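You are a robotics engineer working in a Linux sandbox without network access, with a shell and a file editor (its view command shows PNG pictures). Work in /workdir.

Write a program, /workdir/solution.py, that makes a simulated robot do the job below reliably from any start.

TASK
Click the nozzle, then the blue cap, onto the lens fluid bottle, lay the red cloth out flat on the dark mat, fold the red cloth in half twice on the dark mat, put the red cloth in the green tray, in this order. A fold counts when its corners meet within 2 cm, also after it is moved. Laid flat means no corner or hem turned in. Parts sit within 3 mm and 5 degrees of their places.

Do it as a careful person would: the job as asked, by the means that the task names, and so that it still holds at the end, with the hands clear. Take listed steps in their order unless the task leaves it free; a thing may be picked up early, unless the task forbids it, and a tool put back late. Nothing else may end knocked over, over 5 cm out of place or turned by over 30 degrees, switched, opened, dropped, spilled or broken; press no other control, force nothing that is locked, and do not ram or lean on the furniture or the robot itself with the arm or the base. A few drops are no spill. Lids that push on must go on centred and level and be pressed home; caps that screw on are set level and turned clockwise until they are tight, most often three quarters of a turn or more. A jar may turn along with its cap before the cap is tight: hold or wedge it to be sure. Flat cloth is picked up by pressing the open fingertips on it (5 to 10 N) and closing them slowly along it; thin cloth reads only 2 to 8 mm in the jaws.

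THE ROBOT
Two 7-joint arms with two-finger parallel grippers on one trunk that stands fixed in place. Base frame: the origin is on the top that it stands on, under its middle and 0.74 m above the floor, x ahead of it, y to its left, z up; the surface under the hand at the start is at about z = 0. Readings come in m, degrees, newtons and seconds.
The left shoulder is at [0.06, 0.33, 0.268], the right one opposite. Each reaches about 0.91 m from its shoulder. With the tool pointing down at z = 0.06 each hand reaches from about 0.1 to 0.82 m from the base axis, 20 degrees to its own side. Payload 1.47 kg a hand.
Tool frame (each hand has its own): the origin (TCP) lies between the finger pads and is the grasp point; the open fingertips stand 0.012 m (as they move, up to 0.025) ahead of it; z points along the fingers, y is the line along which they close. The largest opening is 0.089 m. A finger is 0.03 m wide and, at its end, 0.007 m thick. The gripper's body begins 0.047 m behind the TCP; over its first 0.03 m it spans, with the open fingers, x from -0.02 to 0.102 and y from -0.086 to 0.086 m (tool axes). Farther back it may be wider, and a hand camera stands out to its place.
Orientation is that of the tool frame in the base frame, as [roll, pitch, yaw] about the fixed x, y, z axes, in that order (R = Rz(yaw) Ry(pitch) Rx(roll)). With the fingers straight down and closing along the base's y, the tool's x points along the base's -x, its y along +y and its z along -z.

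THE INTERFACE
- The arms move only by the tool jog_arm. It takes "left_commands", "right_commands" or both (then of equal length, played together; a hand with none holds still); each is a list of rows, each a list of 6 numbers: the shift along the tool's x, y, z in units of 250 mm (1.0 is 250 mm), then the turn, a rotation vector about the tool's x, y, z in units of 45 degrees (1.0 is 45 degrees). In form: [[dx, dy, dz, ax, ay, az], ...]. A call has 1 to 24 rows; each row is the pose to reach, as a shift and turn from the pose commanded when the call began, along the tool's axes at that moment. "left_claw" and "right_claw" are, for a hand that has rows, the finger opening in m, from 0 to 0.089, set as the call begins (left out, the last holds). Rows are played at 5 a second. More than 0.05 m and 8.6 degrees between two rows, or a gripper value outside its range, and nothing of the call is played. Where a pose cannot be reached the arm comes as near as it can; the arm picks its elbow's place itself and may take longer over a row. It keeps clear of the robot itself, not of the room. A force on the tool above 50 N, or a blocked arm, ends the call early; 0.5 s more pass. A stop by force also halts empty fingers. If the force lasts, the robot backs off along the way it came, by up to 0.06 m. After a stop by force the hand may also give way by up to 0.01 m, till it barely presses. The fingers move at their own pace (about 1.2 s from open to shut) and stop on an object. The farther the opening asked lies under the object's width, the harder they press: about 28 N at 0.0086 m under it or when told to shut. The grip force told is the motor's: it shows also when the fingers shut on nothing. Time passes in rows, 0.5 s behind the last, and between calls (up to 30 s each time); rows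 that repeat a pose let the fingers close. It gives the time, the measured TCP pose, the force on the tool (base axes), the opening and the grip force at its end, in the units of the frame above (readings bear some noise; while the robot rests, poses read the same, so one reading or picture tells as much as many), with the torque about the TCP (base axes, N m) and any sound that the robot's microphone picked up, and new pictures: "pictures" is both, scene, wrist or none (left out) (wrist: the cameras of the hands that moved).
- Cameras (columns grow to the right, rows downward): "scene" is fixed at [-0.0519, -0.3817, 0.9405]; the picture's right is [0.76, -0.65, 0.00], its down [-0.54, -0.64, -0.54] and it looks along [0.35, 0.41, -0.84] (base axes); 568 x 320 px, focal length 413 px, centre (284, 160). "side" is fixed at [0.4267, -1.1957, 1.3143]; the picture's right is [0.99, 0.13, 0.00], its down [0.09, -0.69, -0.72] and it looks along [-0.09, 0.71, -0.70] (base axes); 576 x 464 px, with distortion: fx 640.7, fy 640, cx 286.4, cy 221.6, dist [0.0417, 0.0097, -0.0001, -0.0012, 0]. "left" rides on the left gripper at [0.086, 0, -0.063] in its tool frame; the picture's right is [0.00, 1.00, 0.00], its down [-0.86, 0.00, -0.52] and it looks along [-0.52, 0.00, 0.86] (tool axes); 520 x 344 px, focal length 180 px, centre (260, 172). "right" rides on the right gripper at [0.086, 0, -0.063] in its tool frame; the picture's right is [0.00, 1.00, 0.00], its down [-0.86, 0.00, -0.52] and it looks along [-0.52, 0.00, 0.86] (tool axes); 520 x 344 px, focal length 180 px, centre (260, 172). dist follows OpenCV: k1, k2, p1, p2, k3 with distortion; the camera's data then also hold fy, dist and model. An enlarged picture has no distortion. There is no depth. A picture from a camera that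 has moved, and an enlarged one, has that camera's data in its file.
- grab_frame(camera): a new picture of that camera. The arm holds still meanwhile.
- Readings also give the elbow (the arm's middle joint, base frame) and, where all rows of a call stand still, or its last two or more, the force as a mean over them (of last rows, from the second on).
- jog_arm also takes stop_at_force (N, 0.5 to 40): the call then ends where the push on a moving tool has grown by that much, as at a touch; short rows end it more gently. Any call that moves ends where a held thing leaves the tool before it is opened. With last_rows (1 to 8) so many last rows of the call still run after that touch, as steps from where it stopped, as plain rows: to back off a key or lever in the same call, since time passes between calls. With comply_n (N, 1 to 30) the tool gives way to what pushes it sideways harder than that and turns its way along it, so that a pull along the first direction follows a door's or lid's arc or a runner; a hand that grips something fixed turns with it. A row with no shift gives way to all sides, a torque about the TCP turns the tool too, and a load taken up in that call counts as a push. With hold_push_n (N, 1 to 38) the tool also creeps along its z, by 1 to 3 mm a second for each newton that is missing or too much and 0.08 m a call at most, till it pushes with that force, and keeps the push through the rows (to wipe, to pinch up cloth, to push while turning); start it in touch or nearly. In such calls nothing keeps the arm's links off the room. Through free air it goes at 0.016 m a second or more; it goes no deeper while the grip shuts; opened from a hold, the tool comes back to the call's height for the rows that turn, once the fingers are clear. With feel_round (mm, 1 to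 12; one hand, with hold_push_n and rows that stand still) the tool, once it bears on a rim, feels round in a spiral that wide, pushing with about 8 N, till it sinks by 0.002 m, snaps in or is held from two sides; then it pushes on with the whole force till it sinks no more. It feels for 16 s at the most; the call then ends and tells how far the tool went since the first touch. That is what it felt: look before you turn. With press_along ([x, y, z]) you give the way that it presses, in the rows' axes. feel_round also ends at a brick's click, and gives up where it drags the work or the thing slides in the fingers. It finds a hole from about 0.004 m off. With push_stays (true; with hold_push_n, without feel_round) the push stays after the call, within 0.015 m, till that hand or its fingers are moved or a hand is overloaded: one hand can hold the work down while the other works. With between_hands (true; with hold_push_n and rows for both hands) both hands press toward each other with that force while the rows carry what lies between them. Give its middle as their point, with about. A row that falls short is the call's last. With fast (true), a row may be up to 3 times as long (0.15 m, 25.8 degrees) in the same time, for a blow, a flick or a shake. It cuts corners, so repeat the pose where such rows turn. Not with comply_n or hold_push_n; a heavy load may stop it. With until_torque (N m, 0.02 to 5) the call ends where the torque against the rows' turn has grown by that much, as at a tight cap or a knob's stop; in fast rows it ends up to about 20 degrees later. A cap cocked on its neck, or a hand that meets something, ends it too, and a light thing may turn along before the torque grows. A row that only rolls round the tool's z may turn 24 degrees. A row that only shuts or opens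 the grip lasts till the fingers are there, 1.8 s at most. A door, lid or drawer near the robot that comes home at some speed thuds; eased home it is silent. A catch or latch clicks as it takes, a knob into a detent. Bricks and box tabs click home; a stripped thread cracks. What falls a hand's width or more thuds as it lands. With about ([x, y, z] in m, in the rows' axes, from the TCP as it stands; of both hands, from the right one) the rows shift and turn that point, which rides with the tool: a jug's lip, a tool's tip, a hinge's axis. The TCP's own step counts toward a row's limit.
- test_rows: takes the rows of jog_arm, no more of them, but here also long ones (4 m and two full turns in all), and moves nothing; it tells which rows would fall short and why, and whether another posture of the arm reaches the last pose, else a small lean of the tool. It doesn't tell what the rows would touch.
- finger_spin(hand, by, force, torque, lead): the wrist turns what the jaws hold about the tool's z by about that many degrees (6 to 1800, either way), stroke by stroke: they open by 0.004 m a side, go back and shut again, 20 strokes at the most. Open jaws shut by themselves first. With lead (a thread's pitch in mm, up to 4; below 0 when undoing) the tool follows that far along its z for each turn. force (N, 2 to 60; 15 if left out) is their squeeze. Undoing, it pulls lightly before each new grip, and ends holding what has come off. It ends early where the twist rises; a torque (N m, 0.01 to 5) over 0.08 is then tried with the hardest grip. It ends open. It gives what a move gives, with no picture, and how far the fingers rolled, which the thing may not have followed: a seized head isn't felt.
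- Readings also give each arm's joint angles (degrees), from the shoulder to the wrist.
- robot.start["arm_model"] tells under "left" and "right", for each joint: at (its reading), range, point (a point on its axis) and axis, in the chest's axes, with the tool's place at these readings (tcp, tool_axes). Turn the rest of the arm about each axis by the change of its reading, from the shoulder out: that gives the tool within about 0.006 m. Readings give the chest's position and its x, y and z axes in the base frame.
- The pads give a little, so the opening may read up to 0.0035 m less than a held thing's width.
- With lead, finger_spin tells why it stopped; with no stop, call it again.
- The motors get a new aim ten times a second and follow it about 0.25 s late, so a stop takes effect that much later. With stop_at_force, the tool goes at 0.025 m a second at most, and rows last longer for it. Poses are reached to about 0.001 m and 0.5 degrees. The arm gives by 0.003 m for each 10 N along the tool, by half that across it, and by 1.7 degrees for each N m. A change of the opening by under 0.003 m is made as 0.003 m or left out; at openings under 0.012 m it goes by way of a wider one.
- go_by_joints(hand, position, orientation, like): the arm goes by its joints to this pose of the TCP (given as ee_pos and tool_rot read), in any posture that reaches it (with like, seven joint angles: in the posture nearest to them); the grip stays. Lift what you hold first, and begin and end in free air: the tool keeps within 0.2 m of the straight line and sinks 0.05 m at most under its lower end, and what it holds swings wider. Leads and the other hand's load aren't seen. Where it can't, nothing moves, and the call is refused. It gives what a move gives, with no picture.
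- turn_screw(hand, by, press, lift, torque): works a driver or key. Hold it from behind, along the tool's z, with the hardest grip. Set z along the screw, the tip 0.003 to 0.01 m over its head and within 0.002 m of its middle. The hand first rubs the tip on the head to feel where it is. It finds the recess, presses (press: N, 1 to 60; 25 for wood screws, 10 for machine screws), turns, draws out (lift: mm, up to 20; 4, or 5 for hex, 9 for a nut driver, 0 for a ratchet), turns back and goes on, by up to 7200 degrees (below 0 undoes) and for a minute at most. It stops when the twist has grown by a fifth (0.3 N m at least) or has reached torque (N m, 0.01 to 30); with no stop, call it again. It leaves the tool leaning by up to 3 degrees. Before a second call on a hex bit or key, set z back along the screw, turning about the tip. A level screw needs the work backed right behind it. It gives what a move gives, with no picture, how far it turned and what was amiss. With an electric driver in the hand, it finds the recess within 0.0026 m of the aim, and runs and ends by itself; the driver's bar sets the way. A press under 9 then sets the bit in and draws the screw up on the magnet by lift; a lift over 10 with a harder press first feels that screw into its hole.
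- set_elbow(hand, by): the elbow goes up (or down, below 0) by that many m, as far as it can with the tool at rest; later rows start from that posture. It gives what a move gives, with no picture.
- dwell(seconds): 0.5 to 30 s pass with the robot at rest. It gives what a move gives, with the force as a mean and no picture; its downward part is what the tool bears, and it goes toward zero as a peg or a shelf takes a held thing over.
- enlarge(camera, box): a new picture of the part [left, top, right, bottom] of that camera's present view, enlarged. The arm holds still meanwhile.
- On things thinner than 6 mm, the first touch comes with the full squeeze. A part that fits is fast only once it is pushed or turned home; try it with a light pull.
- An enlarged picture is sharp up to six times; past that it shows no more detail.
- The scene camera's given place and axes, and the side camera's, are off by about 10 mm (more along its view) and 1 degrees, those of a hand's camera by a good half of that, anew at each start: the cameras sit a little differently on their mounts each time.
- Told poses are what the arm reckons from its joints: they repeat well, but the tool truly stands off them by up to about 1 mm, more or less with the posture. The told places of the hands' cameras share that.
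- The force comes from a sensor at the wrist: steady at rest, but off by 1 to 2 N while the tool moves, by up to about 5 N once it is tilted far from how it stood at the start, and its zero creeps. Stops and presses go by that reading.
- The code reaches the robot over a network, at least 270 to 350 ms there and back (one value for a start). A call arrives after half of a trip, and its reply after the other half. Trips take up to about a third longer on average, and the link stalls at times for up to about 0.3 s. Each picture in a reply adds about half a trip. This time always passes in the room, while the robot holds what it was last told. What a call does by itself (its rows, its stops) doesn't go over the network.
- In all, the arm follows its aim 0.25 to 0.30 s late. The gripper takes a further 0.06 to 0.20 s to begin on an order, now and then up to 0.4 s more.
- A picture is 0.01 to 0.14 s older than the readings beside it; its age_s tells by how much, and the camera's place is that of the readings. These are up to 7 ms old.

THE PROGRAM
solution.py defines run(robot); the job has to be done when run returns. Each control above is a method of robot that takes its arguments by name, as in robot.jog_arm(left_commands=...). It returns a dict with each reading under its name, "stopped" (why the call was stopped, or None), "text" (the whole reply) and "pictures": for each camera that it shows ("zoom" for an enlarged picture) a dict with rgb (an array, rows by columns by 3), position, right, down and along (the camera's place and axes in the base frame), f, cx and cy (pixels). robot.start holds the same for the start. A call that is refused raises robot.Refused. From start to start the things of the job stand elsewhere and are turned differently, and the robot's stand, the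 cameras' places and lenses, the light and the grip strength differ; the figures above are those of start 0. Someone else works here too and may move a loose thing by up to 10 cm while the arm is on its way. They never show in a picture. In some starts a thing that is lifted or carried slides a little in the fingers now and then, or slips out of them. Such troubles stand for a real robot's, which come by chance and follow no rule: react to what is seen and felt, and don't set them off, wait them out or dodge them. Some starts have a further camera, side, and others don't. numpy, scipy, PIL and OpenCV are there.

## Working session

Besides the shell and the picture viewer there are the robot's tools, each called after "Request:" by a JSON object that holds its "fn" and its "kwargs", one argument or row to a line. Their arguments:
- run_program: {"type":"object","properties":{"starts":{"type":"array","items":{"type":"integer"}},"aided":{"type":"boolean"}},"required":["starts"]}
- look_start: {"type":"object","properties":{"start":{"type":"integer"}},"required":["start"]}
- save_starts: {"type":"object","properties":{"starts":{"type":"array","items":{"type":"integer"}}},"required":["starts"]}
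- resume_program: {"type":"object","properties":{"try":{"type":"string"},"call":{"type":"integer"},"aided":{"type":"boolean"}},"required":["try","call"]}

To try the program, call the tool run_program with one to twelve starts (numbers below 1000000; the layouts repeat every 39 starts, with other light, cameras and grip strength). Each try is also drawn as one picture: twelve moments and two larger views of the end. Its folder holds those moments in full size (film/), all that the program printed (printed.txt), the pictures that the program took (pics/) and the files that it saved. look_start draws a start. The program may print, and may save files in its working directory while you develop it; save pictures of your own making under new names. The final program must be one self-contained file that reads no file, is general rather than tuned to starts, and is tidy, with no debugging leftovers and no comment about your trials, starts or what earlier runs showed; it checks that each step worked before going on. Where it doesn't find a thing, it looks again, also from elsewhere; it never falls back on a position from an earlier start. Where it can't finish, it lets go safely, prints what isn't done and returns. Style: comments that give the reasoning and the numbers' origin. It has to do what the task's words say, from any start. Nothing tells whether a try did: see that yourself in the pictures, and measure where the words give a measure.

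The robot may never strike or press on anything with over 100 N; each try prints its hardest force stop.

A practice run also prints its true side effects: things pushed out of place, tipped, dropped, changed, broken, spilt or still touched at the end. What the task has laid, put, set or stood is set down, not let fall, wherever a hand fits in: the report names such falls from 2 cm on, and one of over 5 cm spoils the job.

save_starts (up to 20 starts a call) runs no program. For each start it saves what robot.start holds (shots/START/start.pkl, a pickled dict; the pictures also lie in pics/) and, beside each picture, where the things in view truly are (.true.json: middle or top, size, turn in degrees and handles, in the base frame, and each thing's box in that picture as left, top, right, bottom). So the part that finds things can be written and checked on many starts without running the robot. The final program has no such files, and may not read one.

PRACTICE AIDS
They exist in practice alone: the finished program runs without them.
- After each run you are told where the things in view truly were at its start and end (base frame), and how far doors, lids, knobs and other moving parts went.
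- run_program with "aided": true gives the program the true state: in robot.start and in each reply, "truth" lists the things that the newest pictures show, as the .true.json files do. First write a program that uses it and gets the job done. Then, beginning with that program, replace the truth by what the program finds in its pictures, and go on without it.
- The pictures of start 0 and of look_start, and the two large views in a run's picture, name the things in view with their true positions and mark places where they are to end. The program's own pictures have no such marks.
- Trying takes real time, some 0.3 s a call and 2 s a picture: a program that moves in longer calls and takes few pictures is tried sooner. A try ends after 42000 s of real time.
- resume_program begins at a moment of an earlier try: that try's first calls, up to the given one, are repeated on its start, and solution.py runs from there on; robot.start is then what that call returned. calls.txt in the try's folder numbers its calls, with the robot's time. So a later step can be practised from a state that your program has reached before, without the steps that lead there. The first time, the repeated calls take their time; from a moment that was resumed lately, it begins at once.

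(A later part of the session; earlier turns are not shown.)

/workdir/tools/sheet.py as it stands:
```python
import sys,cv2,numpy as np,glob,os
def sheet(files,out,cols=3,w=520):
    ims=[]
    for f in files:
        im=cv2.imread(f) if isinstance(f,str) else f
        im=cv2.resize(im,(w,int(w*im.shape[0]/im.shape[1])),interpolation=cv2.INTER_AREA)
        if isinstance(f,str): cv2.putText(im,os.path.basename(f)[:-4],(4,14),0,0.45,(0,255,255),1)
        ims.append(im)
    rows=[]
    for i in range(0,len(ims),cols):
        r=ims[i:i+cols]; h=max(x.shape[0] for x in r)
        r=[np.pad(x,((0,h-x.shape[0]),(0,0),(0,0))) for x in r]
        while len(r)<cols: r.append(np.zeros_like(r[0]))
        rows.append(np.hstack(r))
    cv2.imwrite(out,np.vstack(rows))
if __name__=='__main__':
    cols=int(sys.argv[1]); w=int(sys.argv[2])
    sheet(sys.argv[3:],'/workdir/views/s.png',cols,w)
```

Request:
{"fn": "resume_program", "kwargs": {
  "try": "051_start10",
  "call": 119,
  "aided": true
}}

```text
start 10: the program ran to its end; ended at 296 s after 51 calls; force stops 0; side effects: none; picture: runs/056_start10/film.png
truly, at the start (base frame, m): lens fluid bottle middle [0.244, -0.098, 0.037], turned -67.0 degrees; white dropper nozzle middle [0.056, -0.167, 0.014], turned -65.0 degrees; blue dropper cap middle [0.172, -0.03, 0.01], turned 47.0 degrees; red cloth middle [0.238, -0.243, 0.017], its own corners [[0.153, -0.178, 0.005], [0.189, -0.248, 0.001], [0.229, -0.37, 0.001], [0.372, -0.255, 0.001]], 31% lying open; dark mat top [0.355, 0.23, 0.0], turned 90.0 degrees; cloth tray top [0.526, -0.136, 0.004], turned -94.0 degrees; pegged wooden platter middle [0.255, -0.57, 0.019], turned -90.0 degrees; iron carousel foot middle [0.265, -0.825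, 0.042], turned -90.0 degrees; red spindle knob middle [0.07, -0.665, 0.01], turned 90.0 degrees; grey lens cup middle [0.07, -0.755, 0.011], turned 90.0 degrees; brass collar middle [0.07, -0.585, 0.004], turned 90.0 degrees; green tray middle [0.526, -0.136, 0.011], turned -94.0 degrees; nylon glide ring middle [0.07, -0.495, 0.006], turned 90.0 degrees; yellow-taped lens middle [0.265, -0.99, 0.024], turned -70.0 degrees; blue-taped lens middle [0.165, -0.99, 0.029], turned -80.0 degrees
truly, at the end (base frame, m): lens fluid bottle middle [0.244, -0.098, 0.037], turned -67.0 degrees; white dropper nozzle middle [0.056, -0.167, 0.014], turned -65.0 degrees; blue dropper cap middle [0.172, -0.03, 0.01], turned 47.0 degrees; red cloth middle [0.427, 0.104, 0.006], its own corners [[0.399, 0.001, 0.001], [0.374, 0.116, 0.03], [0.431, 0.035, 0.003], [0.394, 0.007, 0.004]], 26% lying open; dark mat top [0.355, 0.23, 0.0], turned 90.0 degrees; cloth tray top [0.526, -0.136, 0.004], turned -94.0 degrees; green tray middle [0.526, -0.136, 0.011], turned -94.0 degrees; pegged wooden platter middle [0.255, -0.57, 0.019], turned -90.0 degrees
inset=0.017,depth=(0.028,0.036,0.045),path=((10,.115,.06),(45,.095,.09),(90,.095,.09),(120,.095,.09),(150,.1,.08),(170,.12,.045),(180,.128,.015))
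P121! t295
```

```bash
cd /workdir && grep -h WH runs/055_start10/log.txt runs/056_start10/log.txt; python3 tools/sheet.py 5 390 runs/055_start10/p_*.jpg runs/055_start10/v_*packet.jpg runs/056_start10/p_*.jpg runs/056_start10/v_*packet.jpg
```

```text
WH start e [-150, -143, 142, 147] u [-144, -147, -144, -145] z [1, 3, 1, 4] spread 297
WH grip 0.028 0.0019
WH phi10 e [-143, -135, 149, 155] u [-139, -141, -124, -119] z [1, 3, 1, 2] spread 299
WH phi45 e [-144, -135, 145, 152] u [-139, -141, -121, -117] z [1, 3, 1, 3] spread 297
WH phi90 e [-144, -135, 88, 46] u [-139, -141, -143, -197] z [1, 3, 34, 1] spread 234
WH phi120 e [-144, -136, -13, -41] u [-139, -141, -172, -195] z [1, 3, 23, 1] spread 137
WH phi150 e [-144, -137, -80, -122] u [-139, -140, -145, -154] z [1, 2, 29, 1] spread 70
WH phi170 e [-144, -137, -109, -163] u [-139, -140, -115, -112] z [1, 4, 32, 1] spread 63
WH phi180 e [-145, -137, -130, -171] u [-136, -138, -101, -96] z [1, 4, 29, 1] spread 54
WH released e [-145, -137, -132, -170] u [-136, -138, -100, -97] z [1, 4, 28, 1] spread 53
WH start e [-150, -143, 142, 147] u [-144, -147, -144, -145] z [1, 3, 1, 4] spread 297
WH grip 0.028 0.0019
WH phi10 e [-139, -132, 149, 154] u [-143, -144, -96, -95] z [1, 3, 1, 2] spread 297
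WH phi45 e [-139, -132, 111, 123] u [-143, -144, -56, -62] z [1, 3, 1, 1] spread 274
WH phi90 e [-139, -132, 67, 75] u [-143, -144, -66, -104] z [1, 3, 1, 17] spread 219
WH phi120 e [-139, -132, 33, 12] u [-143, -144, -96, -131] z [1, 3, 3, 28] spread 178
WH phi150 e [-139, -132, -10, -53] u [-143, -144, -103, -118] z [1, 4, 20, 29] spread 136
WH phi170 e [-139, -132, -22, -113] u [-144, -145, -97, -113] z [1, 4, 19, 9] spread 128
WH phi180 e [-139, -132, -45, -132] u [-144, -145, -105, -97] z [1, 4, 34, 3] spread 107
WH released e [-139, -132, -32, -131] u [-144, -144, -95, -98] z [1, 4, 30, 3] spread 121
```

View /workdir/views/s.png

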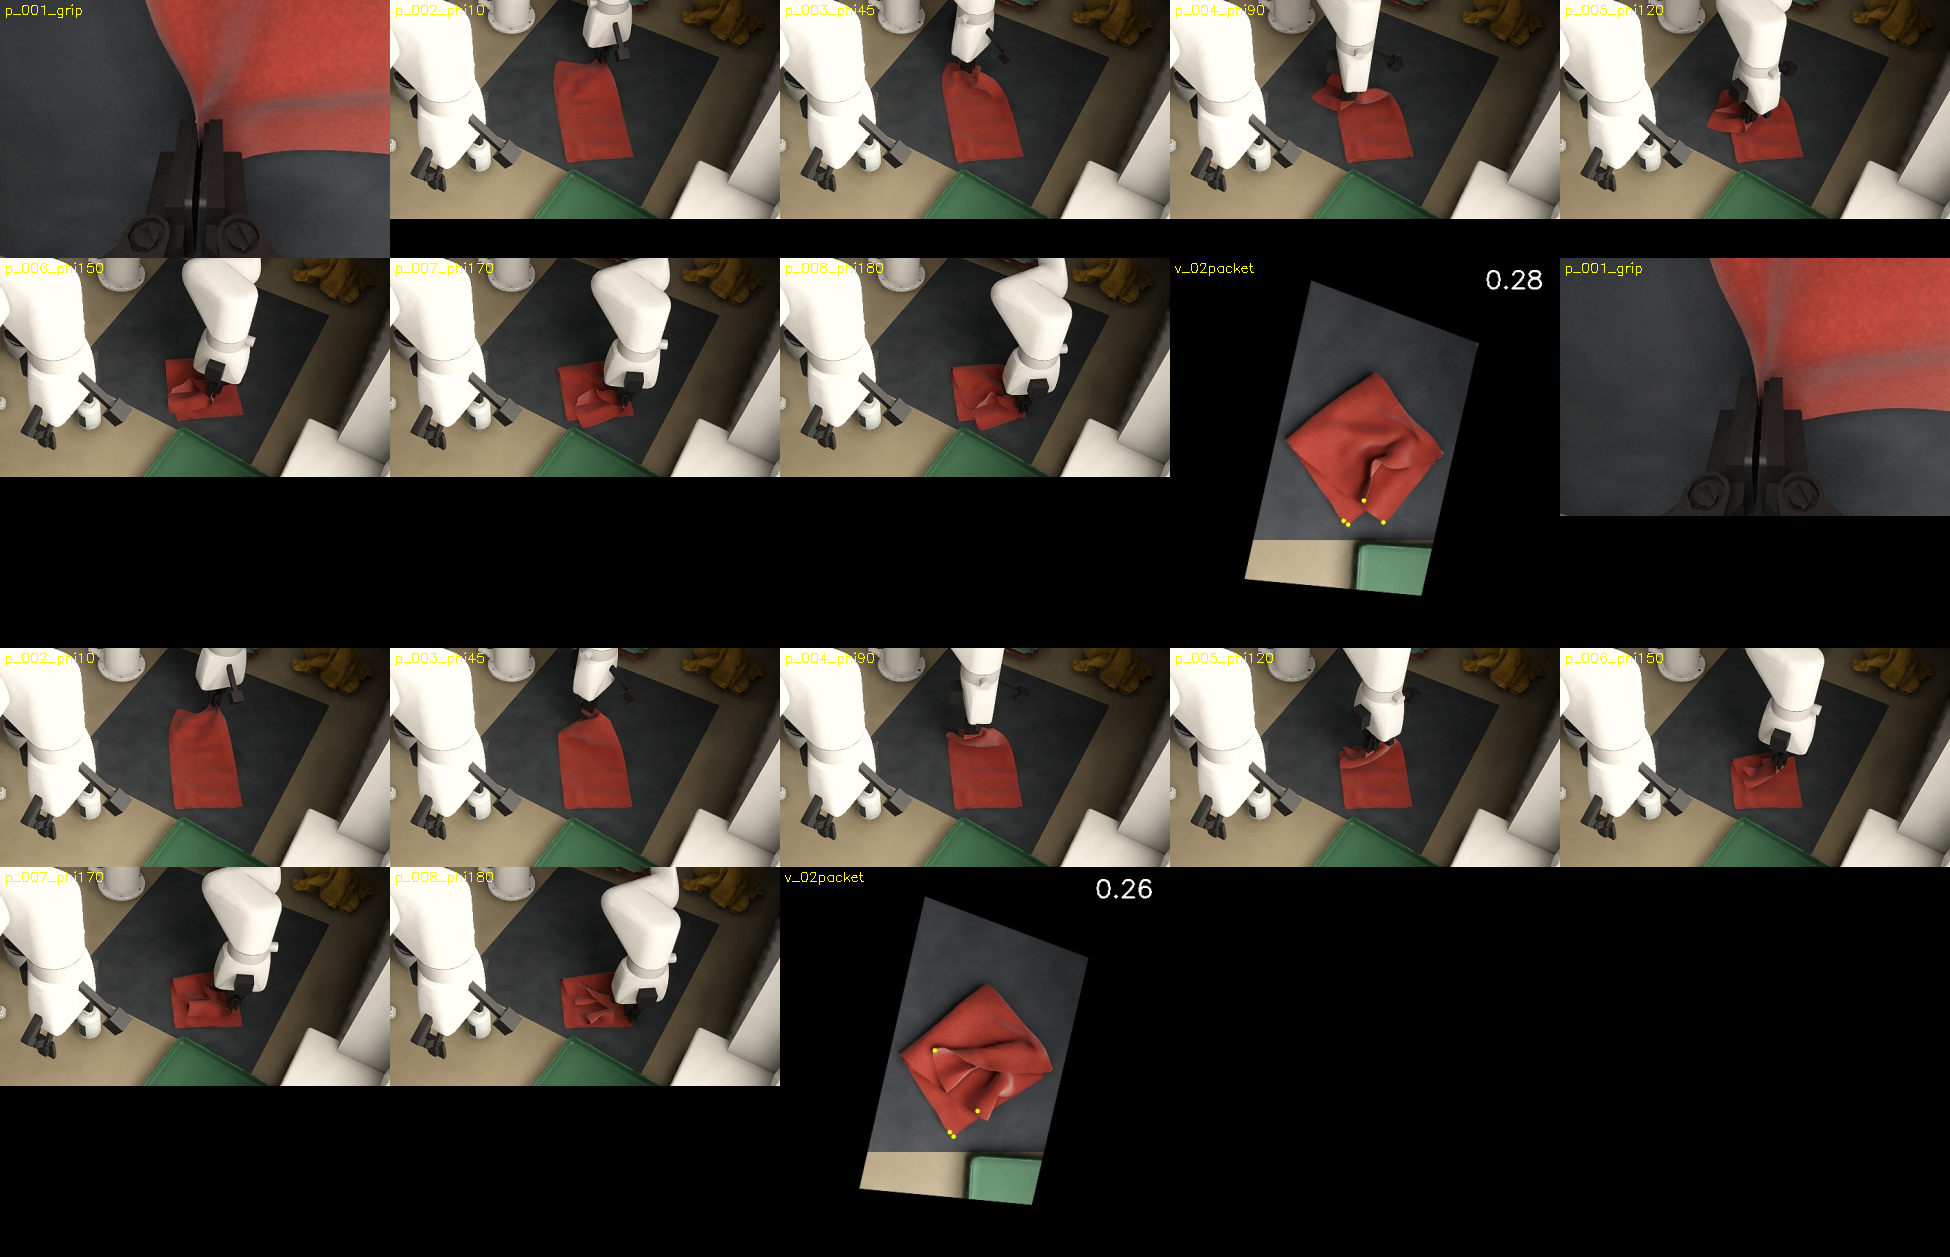

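```bash
cd /workdir
cat tools/f2b.py; python3 tools/f2b.py 18 037 044 045 046 047 048 049 051 | cut -c1-230
```

```text
import sys,glob,re
def P(l):
    m=re.search(r'e (\[.*?\]) u (\[.*?\])(?: z (\[.*?\]))?',l); return [eval(x) if x else None for x in m.groups()]
rel=lambda v,k=0,s=1:' '.join('%3d'%(s*(x-v[k])) for x in v[1:])
print('relative to inner front: outer front, outer back, inner back (+ = longer)')
for run in sys.argv[2:]:
    for d in sorted(glob.glob(f'runs/{run}_start*'),key=lambda d:(len(d),d)):
        S={}
        for l in open(d+'/log.txt'):
            if l.startswith('OFF before 2'): S['b']=P(l)
            elif l.startswith('PINCH'): w=' '.join('%2.0f'%(float(x)*1e4) for x in re.findall(r"t', ([0-9.]+)",l))
            elif l.startswith('OFF hung 2'): S['h']=P(l); S['w']=w
            elif l.startswith('OFF released 2'):
                S['r']=P(l); sp=int(l.split()[-1]); b=S['b'][0]
                if sp<=int(sys.argv[1]): print('%-12s w %s | before %3d %3d p %3d %3d | hung z %s e %s | laid e %s u %s | %d'%(d[5:],S['w'],b[1]-b[0],b[3]-b[2],S['b'][1][1]-S['b'][1][0],S['b'][1][2]-S['b'][1][3],rel(S['h'][2],0,-1),rel(S['h'][0]),rel(S['r'][0],0,-1),rel(S['r'][1]),sp))
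relative to inner front: outer front, outer back, inner back (+ = longer)
037_start10  w 27 34 | before  -2   1 p  -8  -2 | hung z   1   0   3 e  17 -16  -6 | laid e  -7   1   4 u  -6  -5  -5 | 15
044_start17  w 23 36 | before   0   0 p  -3   0 | hung z   0 -12  -5 e  11 -18  -4 | laid e  -8   0  -1 u  -8  -6 -10 | 11
044_start20  w 24 41 | before  -5   5 p  -8  -3 | hung z  -9  -6  -4 e   2 -12  -9 | laid e -12   1   1 u  -8  -3  -1 | 14
045_start6   w 24 40 | before  -1   2 p   2  -2 | hung z -12  -7  -5 e  36 -11   0 | laid e -16   0   0 u  -4   1   2 | 17
045_start7   w 23 29 | before   1  -7 p   2  -2 | hung z  -1 -22   5 e  -1 -60 -45 | laid e  -9  -9   3 u   1  -1  -1 | 14
045_start14  w 24 40 | before   3  -3 p   1  -2 | hung z   1 -10  -3 e   9 -14 -14 | laid e  -9  -3   1 u  -5  -4  -6 | 10
045_start21  w 28 36 | before   2  -3 p  -4   1 | hung z  -3  -9   0 e  14 -16 -12 | laid e -14  -5  -2 u -10  -1  -4 | 17
046_start21  w 24 36 | before   4   0 p  -1  -6 | hung z  -1  -7   2 e   3 -32 -25 | laid e -12  -1   2 u  -8  -2  -2 | 15
047_start19  w 32 36 | before   0  -5 p  -1  -3 | hung z  -4  -4   2 e   9 -26 -20 | laid e -10  -2   3 u  -5  -1   1 | 15
047_start21  w 40 48 | before   3   1 p   2  -3 | hung z  -1  -9  -1 e   8 -31 -12 | laid e  -9   0   1 u  -1   2   0 | 10
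048_start1   w 19 19 | before   1   0 p  -3  -4 | hung z  -2  -9  -2 e  11 -16 -15 | laid e  -8  -1   1 u  -5  -3  -2 | 10
051_start15  w 27 27 | before  -3   2 p  -1  -4 | hung z -10  -7  -4 e  14 -20 -21 | laid e -10   4   2 u  -5   3   6 | 16
051_start26  w 41 17 | before  -8 -22 p  -3   9 | hung z  -2  -3   4 e   9 -12  -4 | laid e  -7   4   5 u  -1   7   1 | 16
```

```bash
cd /workdir && python3 tools/f2b.py 400 037 044 045 047 048 | awk '$NF>18' | cut -c1-230
```

```text
relative to inner front: outer front, outer back, inner back (+ = longer)
037_start1   w 29 31 | before   2  -8 p  -3  -3 | hung z   1  -4  16 e   6  -6   1 | laid e  -6   4  21 u  -5   3   9 | 30
037_start8   w 36 32 | before  26 -15 p  -8 -10 | hung z  10   4  37 e  17  -4   2 | laid e  -2  13  41 u -23 -14   9 | 53
037_start15  w 27 32 | before  -1   5 p  -3  -9 | hung z -18 -16 -16 e   6 -25 -23 | laid e -27 -11 -13 u -14 -11  -3 | 31
037_start20  w 29 31 | before  -9  -3 p  -6   8 | hung z -23 -22 -21 e  48  -4  -4 | laid e -30 -20 -16 u -12  16  12 | 32
037_start27  w 36 32 | before  27 -25 p  29 -13 | hung z  18 -18  21 e   2 -19 -13 | laid e  14 -12  20 u  23 -10   4 | 42
044_start9   w 25 32 | before   7  -6 p  -3  -1 | hung z  -2  -9   1 e  34 -25  -8 | laid e -14   1   6 u -13   0  -4 | 22
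044_start10  w 23 30 | before -12  -1 p   4   7 | hung z -23   3 -12 e  24   2   1 | laid e -35   2 -11 u  19   6  -8 | 39
044_start13  w 16 32 | before   0  -7 p   2   3 | hung z -11  -4  -2 e  67   1   4 | laid e -44  -1   1 u  18   5  13 | 47
044_start15  w 24 41 | before  -7   3 p  -8  -4 | hung z  -5  -4  -3 e  12 -14  -6 | laid e -18   0  -1 u  -7  -3   0 | 19
044_start27  w 16 32 | before  -2  -5 p   6   4 | hung z  -3  -7  -7 e   5 -62 -56 | laid e  -9   7   1 u   5  30  18 | 31
045_start3   w 27 19 | before   2  -1 p   1  -2 | hung z  -3  -5  -5 e  40 -24 -11 | laid e -14   5   2 u  -6   6  19 | 30
045_start4   w 25 21 | before  -8   2 p   0  -3 | hung z -41 -42   0 e  24 -10 -17 | laid e -39 -33   7 u -49 -54  23 | 87
045_start11  w 29 19 | before   1   6 p   4  -6 | hung z -50 -45   0 e  24 -39 -14 | laid e -51 -35  -2 u -59 -63  10 | 84
045_start12  w 23 21 | before  -2   5 p  -1  -8 | hung z -52 -48   0 e  24 -29 -12 | laid e -50 -39   2 u -64 -60  12 | 92
045_start18  w 24 19 | before   4  -4 p  -4  -5 | hung z -34 -45   0 e -24 -57  -1 | laid e -28 -19   3 u -77 -61  -6 | 82
045_start19  w 29 19 | before   3  -4 p  -1  -7 | hung z -33 -40   0 e   8  -4 -15 | laid e -25 -23  19 u -79 -72 -16 | 83
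045_start22  w 20 33 | before  -5   6 p  -1  -1 | hung z -12  -7  -3 e   5 -34 -29 | laid e -22   0   1 u  20   2   3 | 30
047_start3   w 27 27 | before  -1 -18 p   1  -8 | hung z   2 -44   0 e   8 -34 -19 | laid e  -2 -27   7 u  -2 -17  -7 | 36
047_start11  w 32 26 | before  -7 -30 p   0 -15 | hung z -42 -94   0 e  -2 -35 -23 | laid e -49 -75   0 u -65 -59  29 | 115
047_start23  w 32 29 | before   3  -3 p   0   0 | hung z -12 -19 -19 e  -4 -17 -17 | laid e -19 -14 -16 u -22 -22 -23 | 28
047_start25  w 36 36 | before  -2  -6 p   1   2 | hung z -12 -15  -3 e   2 -15  -3 | laid e -12  -3   3 u   4   1  31 | 32
047_start26  w 24 48 | before  -2  -3 p   3  -3 | hung z  -7  -3   0 e  19  -9  -8 | laid e -15   2   3 u  -7   1   1 | 20
048_start2   w 21 21 | before   2   3 p  -4  -2 | hung z -12 -16   1 e  12 -14 -13 | laid e -19 -12   4 u -17 -13   0 | 29
048_start6   w 20 20 | before  -1   3 p  -1  -2 | hung z -18 -20 -21 e   6 -28 -24 | laid e -26 -10 -10 u -13 -12 -12 | 30
048_start6   w 20 20 | before  32   8 p -58  -2 | hung z -17 -37 -15 e   1 -14 -21 | laid e -21 -38 -15 u -69 -71 -53 | 82
048_start10  w 19 19 | before  -5  -3 p  -1   2 | hung z -16 -32  -6 e   1  -9 -12 | laid e -20 -15   0 u -16 -13  -3 | 25
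048_start17  w 20 20 | before  14   5 p -16  -5 | hung z -42 -42   8 e -29 -44 -11 | laid e -25 -16  12 u -113 -101 -31 | 115
048_start18  w 19 19 | before  -8   2 p  -3   2 | hung z -17  -9   4 e   0 -18 -15 | laid e -22   4   9 u  -7  16  11 | 35
```

```bash
cd /workdir && cat > tools/tries.py <<'E'
import sys,glob,re
for run in sys.argv[1:]:
    for d in sorted(glob.glob(f'runs/{run}_start*'),key=lambda d:(len(d),d)):
        out=[]; on=False
        for l in open(d+'/log.txt'):
            if l.startswith('FOLD1'): on=False; out.append('|')
            elif l.startswith('FOLD2'): on=True
            elif l.startswith('OFF before 2'):
                m=re.search(r'e (\[.*?\]) u (\[.*?\])',l); e,u=eval(m[1]),eval(m[2]); out.append('[%d %d;%d %d]'%(e[1]-e[0],e[3]-e[2],u[1]-u[0],u[2]-u[3]))
            elif l.startswith('PINCH') and on: out.append('/'.join('%s%.0f'%(h[0],float(x)*1e4) for h,x in re.findall(r"'(\w+)', ([0-9.]+)",l)))
            elif l.startswith('OFF released 2'): out.append('=>'+l.split()[-1]); on=False
        if len(out)>1: print(d[5:],*out)
E
python3 tools/tries.py 044 045 046 047
```

```text
044_start1 | [-7 2;-5 -2] l24/r19 [-10 1;-8 2] l36/r113
044_start8 | [4 -1;2 -3] l28/r24 [4 1;2 3] l24/r24 [5 -2;2 -3] l24/r108
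044_start9 | [7 -6;-3 -1] l25/r32 =>22
044_start10 | [-10 2;4 -8] l23/r19 [-12 -1;4 7] l23/r30 =>39
044_start13 | [0 7;-2 -4] l0/r20 [0 -7;2 3] l16/r32 =>47
044_start15 | [-4 7;-5 -5] l27/r20 [-6 -5;-7 4] l24/r104 [-7 3;-8 -4] l24/r41 =>19
044_start17 | [0 0;-3 0] l23/r36 =>11
044_start20 | [-5 5;-8 -3] l24/r41 =>14
044_start27 | [-2 1;2 3] l0/r24 [-6 -1;5 -4] l4/r27 [-2 -5;6 4] l16/r32 =>31
045_start3 | [2 -1;1 -2] l27/r19 =>30
045_start4 | [-8 2;0 -3] l25/r21 =>87
045_start6 | [-1 2;2 -2] l24/r40 =>17
045_start7 | [1 -7;2 -2] l23/r29 =>14
045_start11 | [1 6;4 -6] l29/r19 =>84
045_start12 | [-2 5;-1 -8] l23/r21 =>92
045_start14 | [3 -3;1 -2] l24/r40 =>10
045_start18 | [4 -4;-4 -5] l24/r19 =>82
045_start19 | [3 -4;-1 -7] l29/r19 =>83
045_start21 | [2 -3;-4 1] l28/r36 =>17
045_start22 | [-5 6;-1 -1] l20/r33 =>30
046_start7 | [0 -1;-4 -3] l23/r29 =>25
046_start11 | [10 -7;-1 -3] l26/r102 =>75
046_start14 | [2 7;-2 -3] l24/r32 =>30
046_start19 | [6 -9;-4 -6] l19/r79 =>171
046_start21 | [4 0;-1 -6] l24/r36 =>15
046_start25 | [2 0;-2 -5] l40/r28 =>42
046_start26 | [-2 7;-1 -14] l17/r31 =>38
046_start28 | [3 -1;0 -15] l23/r23 =>22
047_start3 | [6 -4;3 -1] [6 -11;3 -9] [4 -12;4 -9] [1 -12;1 -7] [-1 -18;1 -8] l27/r27 =>36
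047_start7 | [-10 5;-2 33] [-7 -1;1 30] [-8 -5;1 25] [-9 -2;0 27]
047_start11 | [3 -4;4 -1] [1 -5;0 -1] [1 -4;2 0] [-2 -4;2 -2] [-2 -5;2 0] l29/r19 [-7 -30;0 -15] l32/r26 =>115
047_start14 | [-1 -4;2 -2] l24/r19 [0 -1;4 -1] l48/r19 [3 -3;7 -1] l24/r19
047_start19 | [-3 -3;4 -2] [2 -4;0 -4] [1 -2;0 -2] [-2 -1;-1 -2] [0 -5;-1 -3] l32/r36 =>15
047_start21 | [3 1;2 -3] [3 1;2 -3] l40/r48 =>10
047_start23 | [2 -3;-4 -3] [-2 -3;-1 -1] [-1 1;-1 0] [-3 2;0 1] l25/r22 [3 -3;0 0] l32/r29 =>28
047_start25 | [-1 -3;-1 3] [-1 -1;0 1] [-2 0;0 3] [-1 -7;1 1] l36/r112 [-2 -6;1 2] l36/r36 =>32
047_start26 | [3 -3;13 -2] [4 -3;5 -1] [3 0;6 -1] [-3 1;3 0] [-2 -3;3 -3] l24/r48 =>20
```

```bash
cd /workdir && cat dev/r21.py | cut -c1-260 | sed -n 1,78p; grep -h "TRIAL\|WIDTH" runs/049_start*/log.txt | head -40 | cut -c1-200
```

```text
def lanes(fo,sh,front):
    s=fo.closed_side(sh,front); f=lambda side,sh_:round(1000*np.ptp(sh.span(*sh.lane(side%4,sh_))))
    LOG('LANES along',[f(s,x) for x in (.04,.25,.5,.75,.96)],'across(from open)',[f(s+1,x) for x in (.94,.75,.5,.25,.08)],'area %.3f'%(sh.area/SIDE**2))
def trial(b,fo,closed,share,kind,order1):
    sh=fo.view(tag='trial')
    if np.sort(sh.sides)[1]>0.175 or np.sort(sh.sides)[2]<0.24: return None
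    hem,edge=fo.strip_line(sh,closed,share); across=unit(edge-hem); R=['right']
    inset={'edge':-0.009,'deep':0.037}.get(kind,0.013)
    pose=max((astride('right',hem+across*inset,azimuth(across)+t) for t in (180,0)),key=lambda p:min(fo.grip_room({'right':p}),0.005)); own={'right':pose}
    if fo.grip_room(own)<0: return 'x'
    ORDER[:]=order1; sort_corners(fo,sh,{'right':pose,'left':pose.but(xy=pose.xy+across*0.11)})
    fo.hover(own); fo.set_on(own,RIDGE); b.stay(R,3,hold_push_n=8)
    stop={'off24':.024,'off16':.016,'soft':.026,'step':.022,'hard':.022}.get(kind,.0055)
    fo.draw_in(own,8,2 if stop>.01 else 3,RIDGE,stop)
    if kind in('off24','off16','step','hard'):
        b.stay(R,6,hold_push_n=1); b.shift(R,up=0.0015,rest=1)
    if kind=='soft':
        b.stay(R,6,hold_push_n=1.5); b.stay(R,2,hold_push_n=1.5,claw=0.0)
    elif kind in('step','hard'):
        b.stay(R,3,claw=.012 if kind=='step' else .009); F=6 if kind=='step' else 20
        b.stay(R,5,hold_push_n=F); b.stay(R,2,hold_push_n=F,claw=0.0)
    else: b.stay(R,claw=0.0)
    b.move({'right':pose.but(z=0.045)},speed=0.06,rest=1); w=b.opening('right')
    LOG('TRIAL',kind,share,w,b.reading['right_grasp_force']); peek(fo,'%s%d'%(kind,1e4*w))
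    fo.unpinch(R,over=0.006,opening=0.045); return '%s:%d'%(kind,1e4*w)
KINDS=['off24','off16','soft','step','hard','edge','deep']
def cycle(b,fl,fo,out,mode):
    n0=COUNT[0]; sh=fl.lay_flat(); LOG('STAGE flat',COUNT[0]-n0); out.append('flat%d'%(COUNT[0]-n0))
    closed=fo.fold_once(sh)
    if closed is None: LOG('STAGE fold1 none'); out.append('none1'); return
    order1=list(ORDER)
    if mode=='trials':
        kinds=list(V.rng.permutation(KINDS))*2
        for share,kind in zip((.5,.7,.3,.85,.15)*2,kinds):
            if b.reading['time']>UNTIL: break
            r=trial(b,fo,closed,share,kind,order1)
            if r is None: break
            out.append(r)
        return True
    for k in range(2):
        ORDER[:]=order1
        sh=fo.view(tag='strip'); LOG('STAGE fold1'); front=None; lanes(fo,sh,closed)
        if not (0.115<sh.sides.min() and np.sort(sh.sides)[1]<0.17 and np.sort(sh.sides)[2]>0.26): out.append('badstrip'); return
        front=fo.fold_again(sh,closed)
        if front is not None: break
        LOG('STAGE fold2 none'); out.append('none2')
    if front is None: return True
    out.append('%s/%s'%(V.now['gather'],V.now['overlap']))
    def look(tag,code):
        sh=fo.view(tag=tag); LOG('STAGE',tag,'spread %.0f'%(1000*spread_of(sh.C))); out.append(code+'%.0f'%(1000*spread_of(sh.C))); lanes(fo,sh,front); return sh
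    for depth in (.02,.026,.032):
        sh=look('packet','P')
        if spread_of(sh.C)>0.035: return True
        way=fo.to_tray(sh,front,depth)
        if way is not None: break
        out.append('nocarry')
    else: return True
    front=way; sh=look('tray','T'); return True
def run(robot):
    out=[]
    try:
        b=setup(robot,ASSEMBLE); fl=Flattener(b); fo=Folder(b); LOG('PLACE',fl.place)
        mode='trials' if variant(robot) in TRIAL_STARTS else 'bare'
        while True:
            try:
                if cycle(b,fl,fo,out,mode): break
            except Setback as e: LOG('SETBACK',e); out.append('setback')
            out.append('|')
    except (Failed,robot.Refused) as e: LOG('EXC',repr(e)[:300]); out.append('EXC')
    except Exception: LOG('EXC',traceback.format_exc()); out.append('BUG')
    pickle.dump(DATA,open('data.pkl','wb')); print(*out)
_improve=Flattener.improve
def improve(s,shape):
    if s.bench.reading['time']>FLAT_UNTIL: raise Failed('time')
    return _improve(s,shape)
Flattener.improve=improve
ROUNDS=60; ASSEMBLE=False; FLAT_UNTIL=520; UNTIL=620
TRIAL_STARTS=[4969, 4904, 4545, 5062, 4194]
TRIAL soft 0.5 0.002 28.0
TRIAL edge 0.7 0.0024 28.4
TRIAL deep 0.3 0.0036 9.8
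TRIAL step 0.85 0.002 27.5
TRIAL off24 0.15 0.002 27.7
TRIAL off16 0.5 0.0109 27.3
TRIAL hard 0.7 0.0112 28.1
TRIAL soft 0.3 0.0036 28.1
TRIAL edge 0.85 0.0015 25.7
TRIAL off24 0.5 0.0024 3.1
TRIAL step 0.7 0.0029 6.3
TRIAL off16 0.3 0.0043 7.3
TRIAL deep 0.85 0.0024 27.5
TRIAL hard 0.15 0.0096 23.5
TRIAL edge 0.5 0.0084 13.5
TRIAL deep 0.5 0.0019 27.6
TRIAL step 0.7 0.0024 11.5
TRIAL edge 0.3 0.0024 27.6
TRIAL soft 0.85 0.0031 8.6
TRIAL hard 0.15 0.0029 5.4
TRIAL off16 0.5 0.0034 27.9
TRIAL deep 0.7 0.0019 27.4
TRIAL off24 0.3 0.003 27.5
TRIAL hard 0.85 0.0019 28.2
TRIAL soft 0.15 0.0034 27.8
TRIAL edge 0.5 0.0011 27.7
TRIAL edge 0.5 0.0016 28.0
TRIAL hard 0.7 0.0021 27.7
TRIAL step 0.3 0.0036 28.2
TRIAL soft 0.85 0.0029 6.2
TRIAL deep 0.15 0.0047 4.5
TRIAL off24 0.5 0.0023 2.6
TRIAL off16 0.7 0.0029 13.7
```

```bash
cd /workdir
cat dev/space.py; cat dev/clothsee.py
```

```text
def body(hand, pose):
    """Balls (x, y, z, radius) that cover the arm at this pose, with its elbow up.

    The hand's sizes are those told for the gripper and its camera; upper arm (0.298 m) and forearm
    (0.351 m) come from the arm model.
    """
    R, shoulder = pose.R, SHOULDER[hand]
    own = np.array([[0, 0, 0.005, 0.025], [0, 0.055, -0.055, 0.032], [0, -0.055, -0.055, 0.032],
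                    [0.075, 0.025, -0.075, 0.035], [0.075, -0.025, -0.075, 0.035],
                    [0, 0, -0.09, 0.05], [0, 0, -0.14, 0.05], [0, 0, -0.19, 0.05], [0, 0, -0.25, 0.055]])
    flange = pose.p - 0.247 * R[:, 2] - shoulder
    wrist = flange - 0.076 * unit(flange - R[:, 2] * (flange @ R[:, 2]))
    span = np.linalg.norm(wrist)
    along = (0.298 ** 2 - 0.351 ** 2 + span ** 2) / (2 * span)
    up = unit(np.array([0, 0, span ** 2]) - wrist * wrist[2])
    elbow = wrist / span * along + up * np.sqrt(max(0.298 ** 2 - along ** 2, 0))
    links = np.vstack([np.linspace(wrist, elbow, 7), np.linspace(elbow, 0 * elbow, 6)[1:]]) + shoulder
    # The links are 0.12 m thick, and the robot keeps 0.04 m more away from its shoulders.
    radii = np.r_[np.full(6, 0.06), np.linspace(0.06, 0.10, 6)]
    return np.vstack([np.c_[pose.p + own[:, :3] @ R.T, own[:, 3]], np.c_[links, radii]])


def gap(balls, others):
    between = np.linalg.norm(balls[:, None, :3] - others[None, :, :3], axis=2)
    return float((between - balls[:, None, 3] - others[None, :, 3]).min())


def post(xy, height, radius):
    return np.array([[xy[0], xy[1], z, radius] for z in np.arange(0, height + 0.001, radius)])


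class Room:
    """What is known of the table: the mat, the tray and the places of the small things."""

    def __init__(self):
        self.mat = self.tray = None
        self.things = {}

    def rim(self):
        """Balls that cover the tray's rim."""
        corners = self.tray.corners()
        points = np.linspace(corners, np.roll(corners, 1, axis=0), 12).reshape(-1, 2)
        return np.c_[points, np.full((len(points), 2), TRAY_HEIGHT / 2)]

    def before_wall(self, balls):
        """A wall stands 10 cm behind the mat, and further right a window sill juts out to 6 cm."""
        free = np.where(balls[:, 1] - balls[:, 3] < self.mat.middle[1] - 0.1, 0.055, 0.085)
        return float((self.mat.middle[0] + self.mat.size[0] / 2 + free - balls[:, 0] - balls[:, 3]).min())

    def off_wall(self, hand, pose):
        """The pose, leant back about the fingertips as far as the arm's reach and the wall ask for."""
        for lean in range(0, 36, 3):
            leant = within_reach(hand, pose.but(lean=pose.lean + (lean, 0)))
            leant = leant.but(xy=pose.xy - FINGERTIP * (leant.R - pose.R)[:2, 2])
            if self.before_wall(body(hand, leant)) > 0.003:
                break
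        return leant

    def arm_room(self, hand, pose):
        """How far, in m, an arm at this pose is from the ends of its joints, the wall and the robot's posts."""
        own = body(hand, pose)
        return min(0.645 - stretch(hand, pose), stretch(hand, pose) - 0.138,
                   (168 - abs(pose.yaw - arm_azimuth(hand, pose.xy))) / 1000, self.before_wall(own),
                   gap(own[:9], np.vstack([post((0, 0), 0.3, 0.035), post(SHOULDER[hand], 0.27, 0.065)])))

    def margin(self, poses):
        """The least room, in m, that hands at work on the cloth have at these poses; below 0 they can't be there."""
        balls = {hand: body(hand, pose) for hand, pose in poses.items()}
        room = [gap(*balls.values())] if len(balls) == 2 else []
        for hand, pose in poses.items():
            room += [self.arm_room(hand, pose), arm_radius(hand, pose.xy) - 0.15,
                     gap(balls[hand], post(self.things["bottle"], 0.08, 0.026)) - 0.01]
            if pose.z < 0.055:
                room += [abs(self.tray.outside(pose.xy)) - 0.025, gap(balls[hand][1:9], self.rim())]
        return min(room)

SIDE = 0.29     # the cloth is a square of this side
DIAGONAL = SIDE * np.sqrt(2)


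class Tip:
    """A point where the cloth's outline turns outward sharply."""

    def __init__(self, shape, index):
        line, count = shape.line, len(shape.line)
        self.index = index
        fits = []
        for way in (1, -1):
            arm = line[(index + way * np.arange(3, 15)) % count]
            middle = arm.mean(axis=0)
            axis = np.linalg.svd(arm - middle)[2][0]
            fits.append((middle, axis * np.sign(axis @ (arm[-1] - arm[0]))))
        (p, a), (q, b) = fits
        self.arms = (a, b)
        self.angle = float(np.degrees(np.arccos(np.clip(a @ b, -1, 1))))
        self.inward = unit(a + b + 0.01 * left_of(a - b))
        self.xy = line[index]
        apex = p + a * np.linalg.lstsq(np.c_[a, -b], q - p, rcond=None)[0][0]
        if dist(apex, self.xy) < 0.005:
            self.xy = apex
        # The odds of a true corner lying flat fall with the sheen and with the angle's distance from
        # a right one (a logistic fit on tips whose kind was known).
        odds = np.exp(-2.7 - min(abs(self.angle - 88), 40) / 19) / (self.sheen(shape) + 0.005)
        self.chance = odds / (1 + odds)

    def sheen(self, shape):
        """How pale the rim is near the tip: a fold shines where it turns down, a hem doesn't."""
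        near = (self.index + np.arange(-14, 15)) % len(shape.line)
        inward = np.array([unit(left_of(shape.line[(k + 2) % len(shape.line)] - shape.line[k - 2])) for k in near])
        # Cuts across the outline, from 4 mm outside to 10 mm inside.
        rgb = shape.plan.sample(shape.line[near, None] + np.linspace(-0.004, 0.01, 15)[:, None] * inward[:, None]) + 1
        pale = rgb[..., 1:].mean(axis=-1)
        rim = pale[:, 3:10].max(axis=1) - np.maximum(pale[:, 0], pale[:, -3:].mean(axis=1))
        body = (pale / rgb[..., 0])[:, 7:]
        return np.maximum(rim, 0).mean() / np.median(rgb[:, -4:, 0]) + np.clip(body - np.percentile(body, 20), 0, 1).mean()


class Shape:
    """The cloth as one picture shows it from above."""

    def __init__(self, plan, mask):
        self.plan, self.mask = plan, mask
        self.area = mask.sum() * plan.step ** 2
        self.middle = plan.place(np.argwhere(mask).mean(axis=0)[::-1])
        raw = ndimage.gaussian_filter1d(plan.place(outline(mask)), 1.2, axis=0, mode="wrap")
        if cv2.contourArea(raw.astype(np.float32), oriented=True) < 0:
            raw = raw[::-1]
        raw = np.vstack([raw, raw[:1]])
        run = np.r_[0, np.cumsum(np.linalg.norm(np.diff(raw, axis=0), axis=1))]
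        # The outline runs counterclockwise with a point every 2 mm.
        self.line = np.stack([np.interp(np.arange(0, run[-1], 0.002), run, raw[:, k]) for k in (0, 1)], axis=1)
        ahead, behind = np.roll(self.line, -7, axis=0) - self.line, self.line - np.roll(self.line, 7, axis=0)
        turn = np.degrees(np.arctan2(behind[:, 0] * ahead[:, 1] - behind[:, 1] * ahead[:, 0],
                                     np.sum(behind * ahead, axis=1)))
        peaks = (turn > 35) & (turn == ndimage.maximum_filter1d(turn, 15, mode="wrap"))
        self.tips = [Tip(self, index) for index in np.flatnonzero(peaks)]
        self.whole = not (cv2.dilate(mask.astype(np.uint8), disc(4)) & ~plan.seen).any()
        self.corners = self.fit_corners()
        self.sides = np.linalg.norm(np.roll(self.corners, -1, axis=0) - self.corners, axis=1)
        self.missing = np.array([-self.depth(corner) for corner in self.corners])
        outermost = self.line[np.argmax(self.line @ (self.corners - self.middle).T, axis=0)]
        self.diagonals = np.linalg.norm(outermost[:2] - outermost[2:], axis=1)
        self.hems = np.linalg.norm(np.roll(outermost, -1, axis=0) - outermost, axis=1)
        self.box = np.sort(Rectangle.around(self.line).size)

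    def fit_corners(self):
        """Counterclockwise corners of the four straight lines that follow the outline best."""
        box = Rectangle.around(self.line).corners()
        corners = box
        for _ in range(2):
            along = np.roll(corners, -1, axis=0) - corners
            length = np.maximum(np.linalg.norm(along, axis=1), 1e-6)
            offset = self.line[:, None] - corners
            share = np.sum(offset * along, axis=2) / length ** 2
            away = np.abs(offset[..., 0] * along[:, 1] - offset[..., 1] * along[:, 0]) / length
            fits = []
            for side in range(4):
                points = self.line[(away.argmin(axis=1) == side) & (np.abs(share[:, side] - 0.5) < 0.4)]
                if len(points) < 10:
                    return box
                fits.append(cv2.fitLine((points * 1000).astype(np.float32), cv2.DIST_HUBER, 1.0, 0.01, 0.01)[:, 0])
            corners = np.array([(a[2:] + a[:2] * np.linalg.lstsq(np.c_[a[:2], -b[:2]], b[2:] - a[2:], rcond=None)[0][0])
                                for a, b in zip(np.roll(fits, 1, axis=0), fits)], float) / 1000
            if np.abs(corners - box).max() > 0.05:
                return box
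        return corners

    def is_doubled(self):
        """Whether this is, roughly, the cloth folded once."""
        return 0.11 < self.box[0] < 0.19 and 0.25 < self.box[1] < 0.33 and self.area > 0.8 * self.box.prod()

    def is_strip(self):
        """Whether the cloth is folded once, neatly. Corners 2 cm apart make the strip 1 cm wider or longer."""
        return 0.143 < self.box[0] < 0.1545 and 0.29 < self.box[1] < 0.3065

    def is_packet(self):
        """Whether the cloth is folded twice, neatly. A layer that is 2 cm off sticks out or leaves a corner bare."""
        return 0.1465 < self.box[0] and self.box[1] < 0.157 and self.missing.max() < 0.0085

    def follow(self, tip, way):
        """Indices of the outline's points from a tip on, counterclockwise (way 1) or clockwise (-1)."""
        return (tip.index + way * np.arange(150)) % len(self.line)

    def straight_run(self, tip, way):
        """How far from a tip the outline stays within 8 mm of a straight line."""
        points = self.line[self.follow(tip, way)] - tip.xy
        bent = (k for k in range(10, 150) if np.abs(points[:k] @ left_of(unit(points[k]))).max() > 0.008)
        return float(np.linalg.norm(points[next(bent, -1)]))

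    def lane(self, side, share):
        """The ends of a line right across the cloth, from the opposite side to a place along this one."""
        a, b, c, d = np.roll(self.corners, -side, axis=0)
        return d + (c - d) * share, a + (b - a) * share

    def span(self, start, end):
        """How far from `start` toward `end` the cloth begins and ends, in a band 4 mm wide."""
        way, offsets = unit(end - start), self.line - start
        runs = (offsets @ way)[np.abs(offsets @ left_of(way)) < 0.002]
        return (runs.min(), runs.max()) if len(runs) else (0.0, 0.0)

    def roughness(self, start, end):
        """How much the cloth's shading varies along a line; ridges and loose hems raise it."""
        light = np.log(self.plan.sample(np.linspace(start, end, 30)[None])[0, :, 0] + 5)
        return float(np.abs(np.diff(ndimage.gaussian_filter1d(light, 1))).sum())

    def depth(self, xy):
        """How far inside the outline a point lies (below 0: outside)."""
        return cv2.pointPolygonTest((self.line * 1000).astype(np.float32), tuple(np.asarray(xy) * 1000.0), True) / 1000


def find_cloth(picture, mat, around, reach, step=0.001, z=0.002):
    """The largest red patch near a place, or None. Other clothes lie left of the mat and don't count."""
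    plan = Plan(picture, np.asarray(around) - reach, np.asarray(around) + reach, step, z)
    rgb = cv2.GaussianBlur(plan.rgb, (0, 0), 0.7)
    red = redness(rgb) * plan.seen
    patches = blobs(cv2.morphologyEx((red > 0.2).astype(np.uint8), cv2.MORPH_OPEN, disc(2)))
    core = next((patch for patch in itertools.islice(patches, 3)
                 if np.all(plan.place(np.argwhere(patch).mean(axis=0)[::-1]) < mat.middle + 0.28)), None)
    if core is None or core.sum() * step ** 2 < 0.004:
        return None
    mask = red > 0.5 * np.median(red[core])
    # Where the cloth slopes away from the camera it shines pale pink, while the table is yellowish.
    r, g, b = np.moveaxis(rgb, -1, 0)
    pink = (r - g - np.abs(g - b) > 0.06 * r) & (g > 1.2 * np.median(g[core])) & plan.seen
    mask |= pink & (ndimage.distance_transform_edt(~mask) * step < 0.008)
    mask = cv2.morphologyEx(mask.astype(np.uint8), cv2.MORPH_CLOSE, disc(2))
    return Shape(plan, ndimage.binary_fill_holes(next(m for m in blobs(mask) if (m & core).any())))
```

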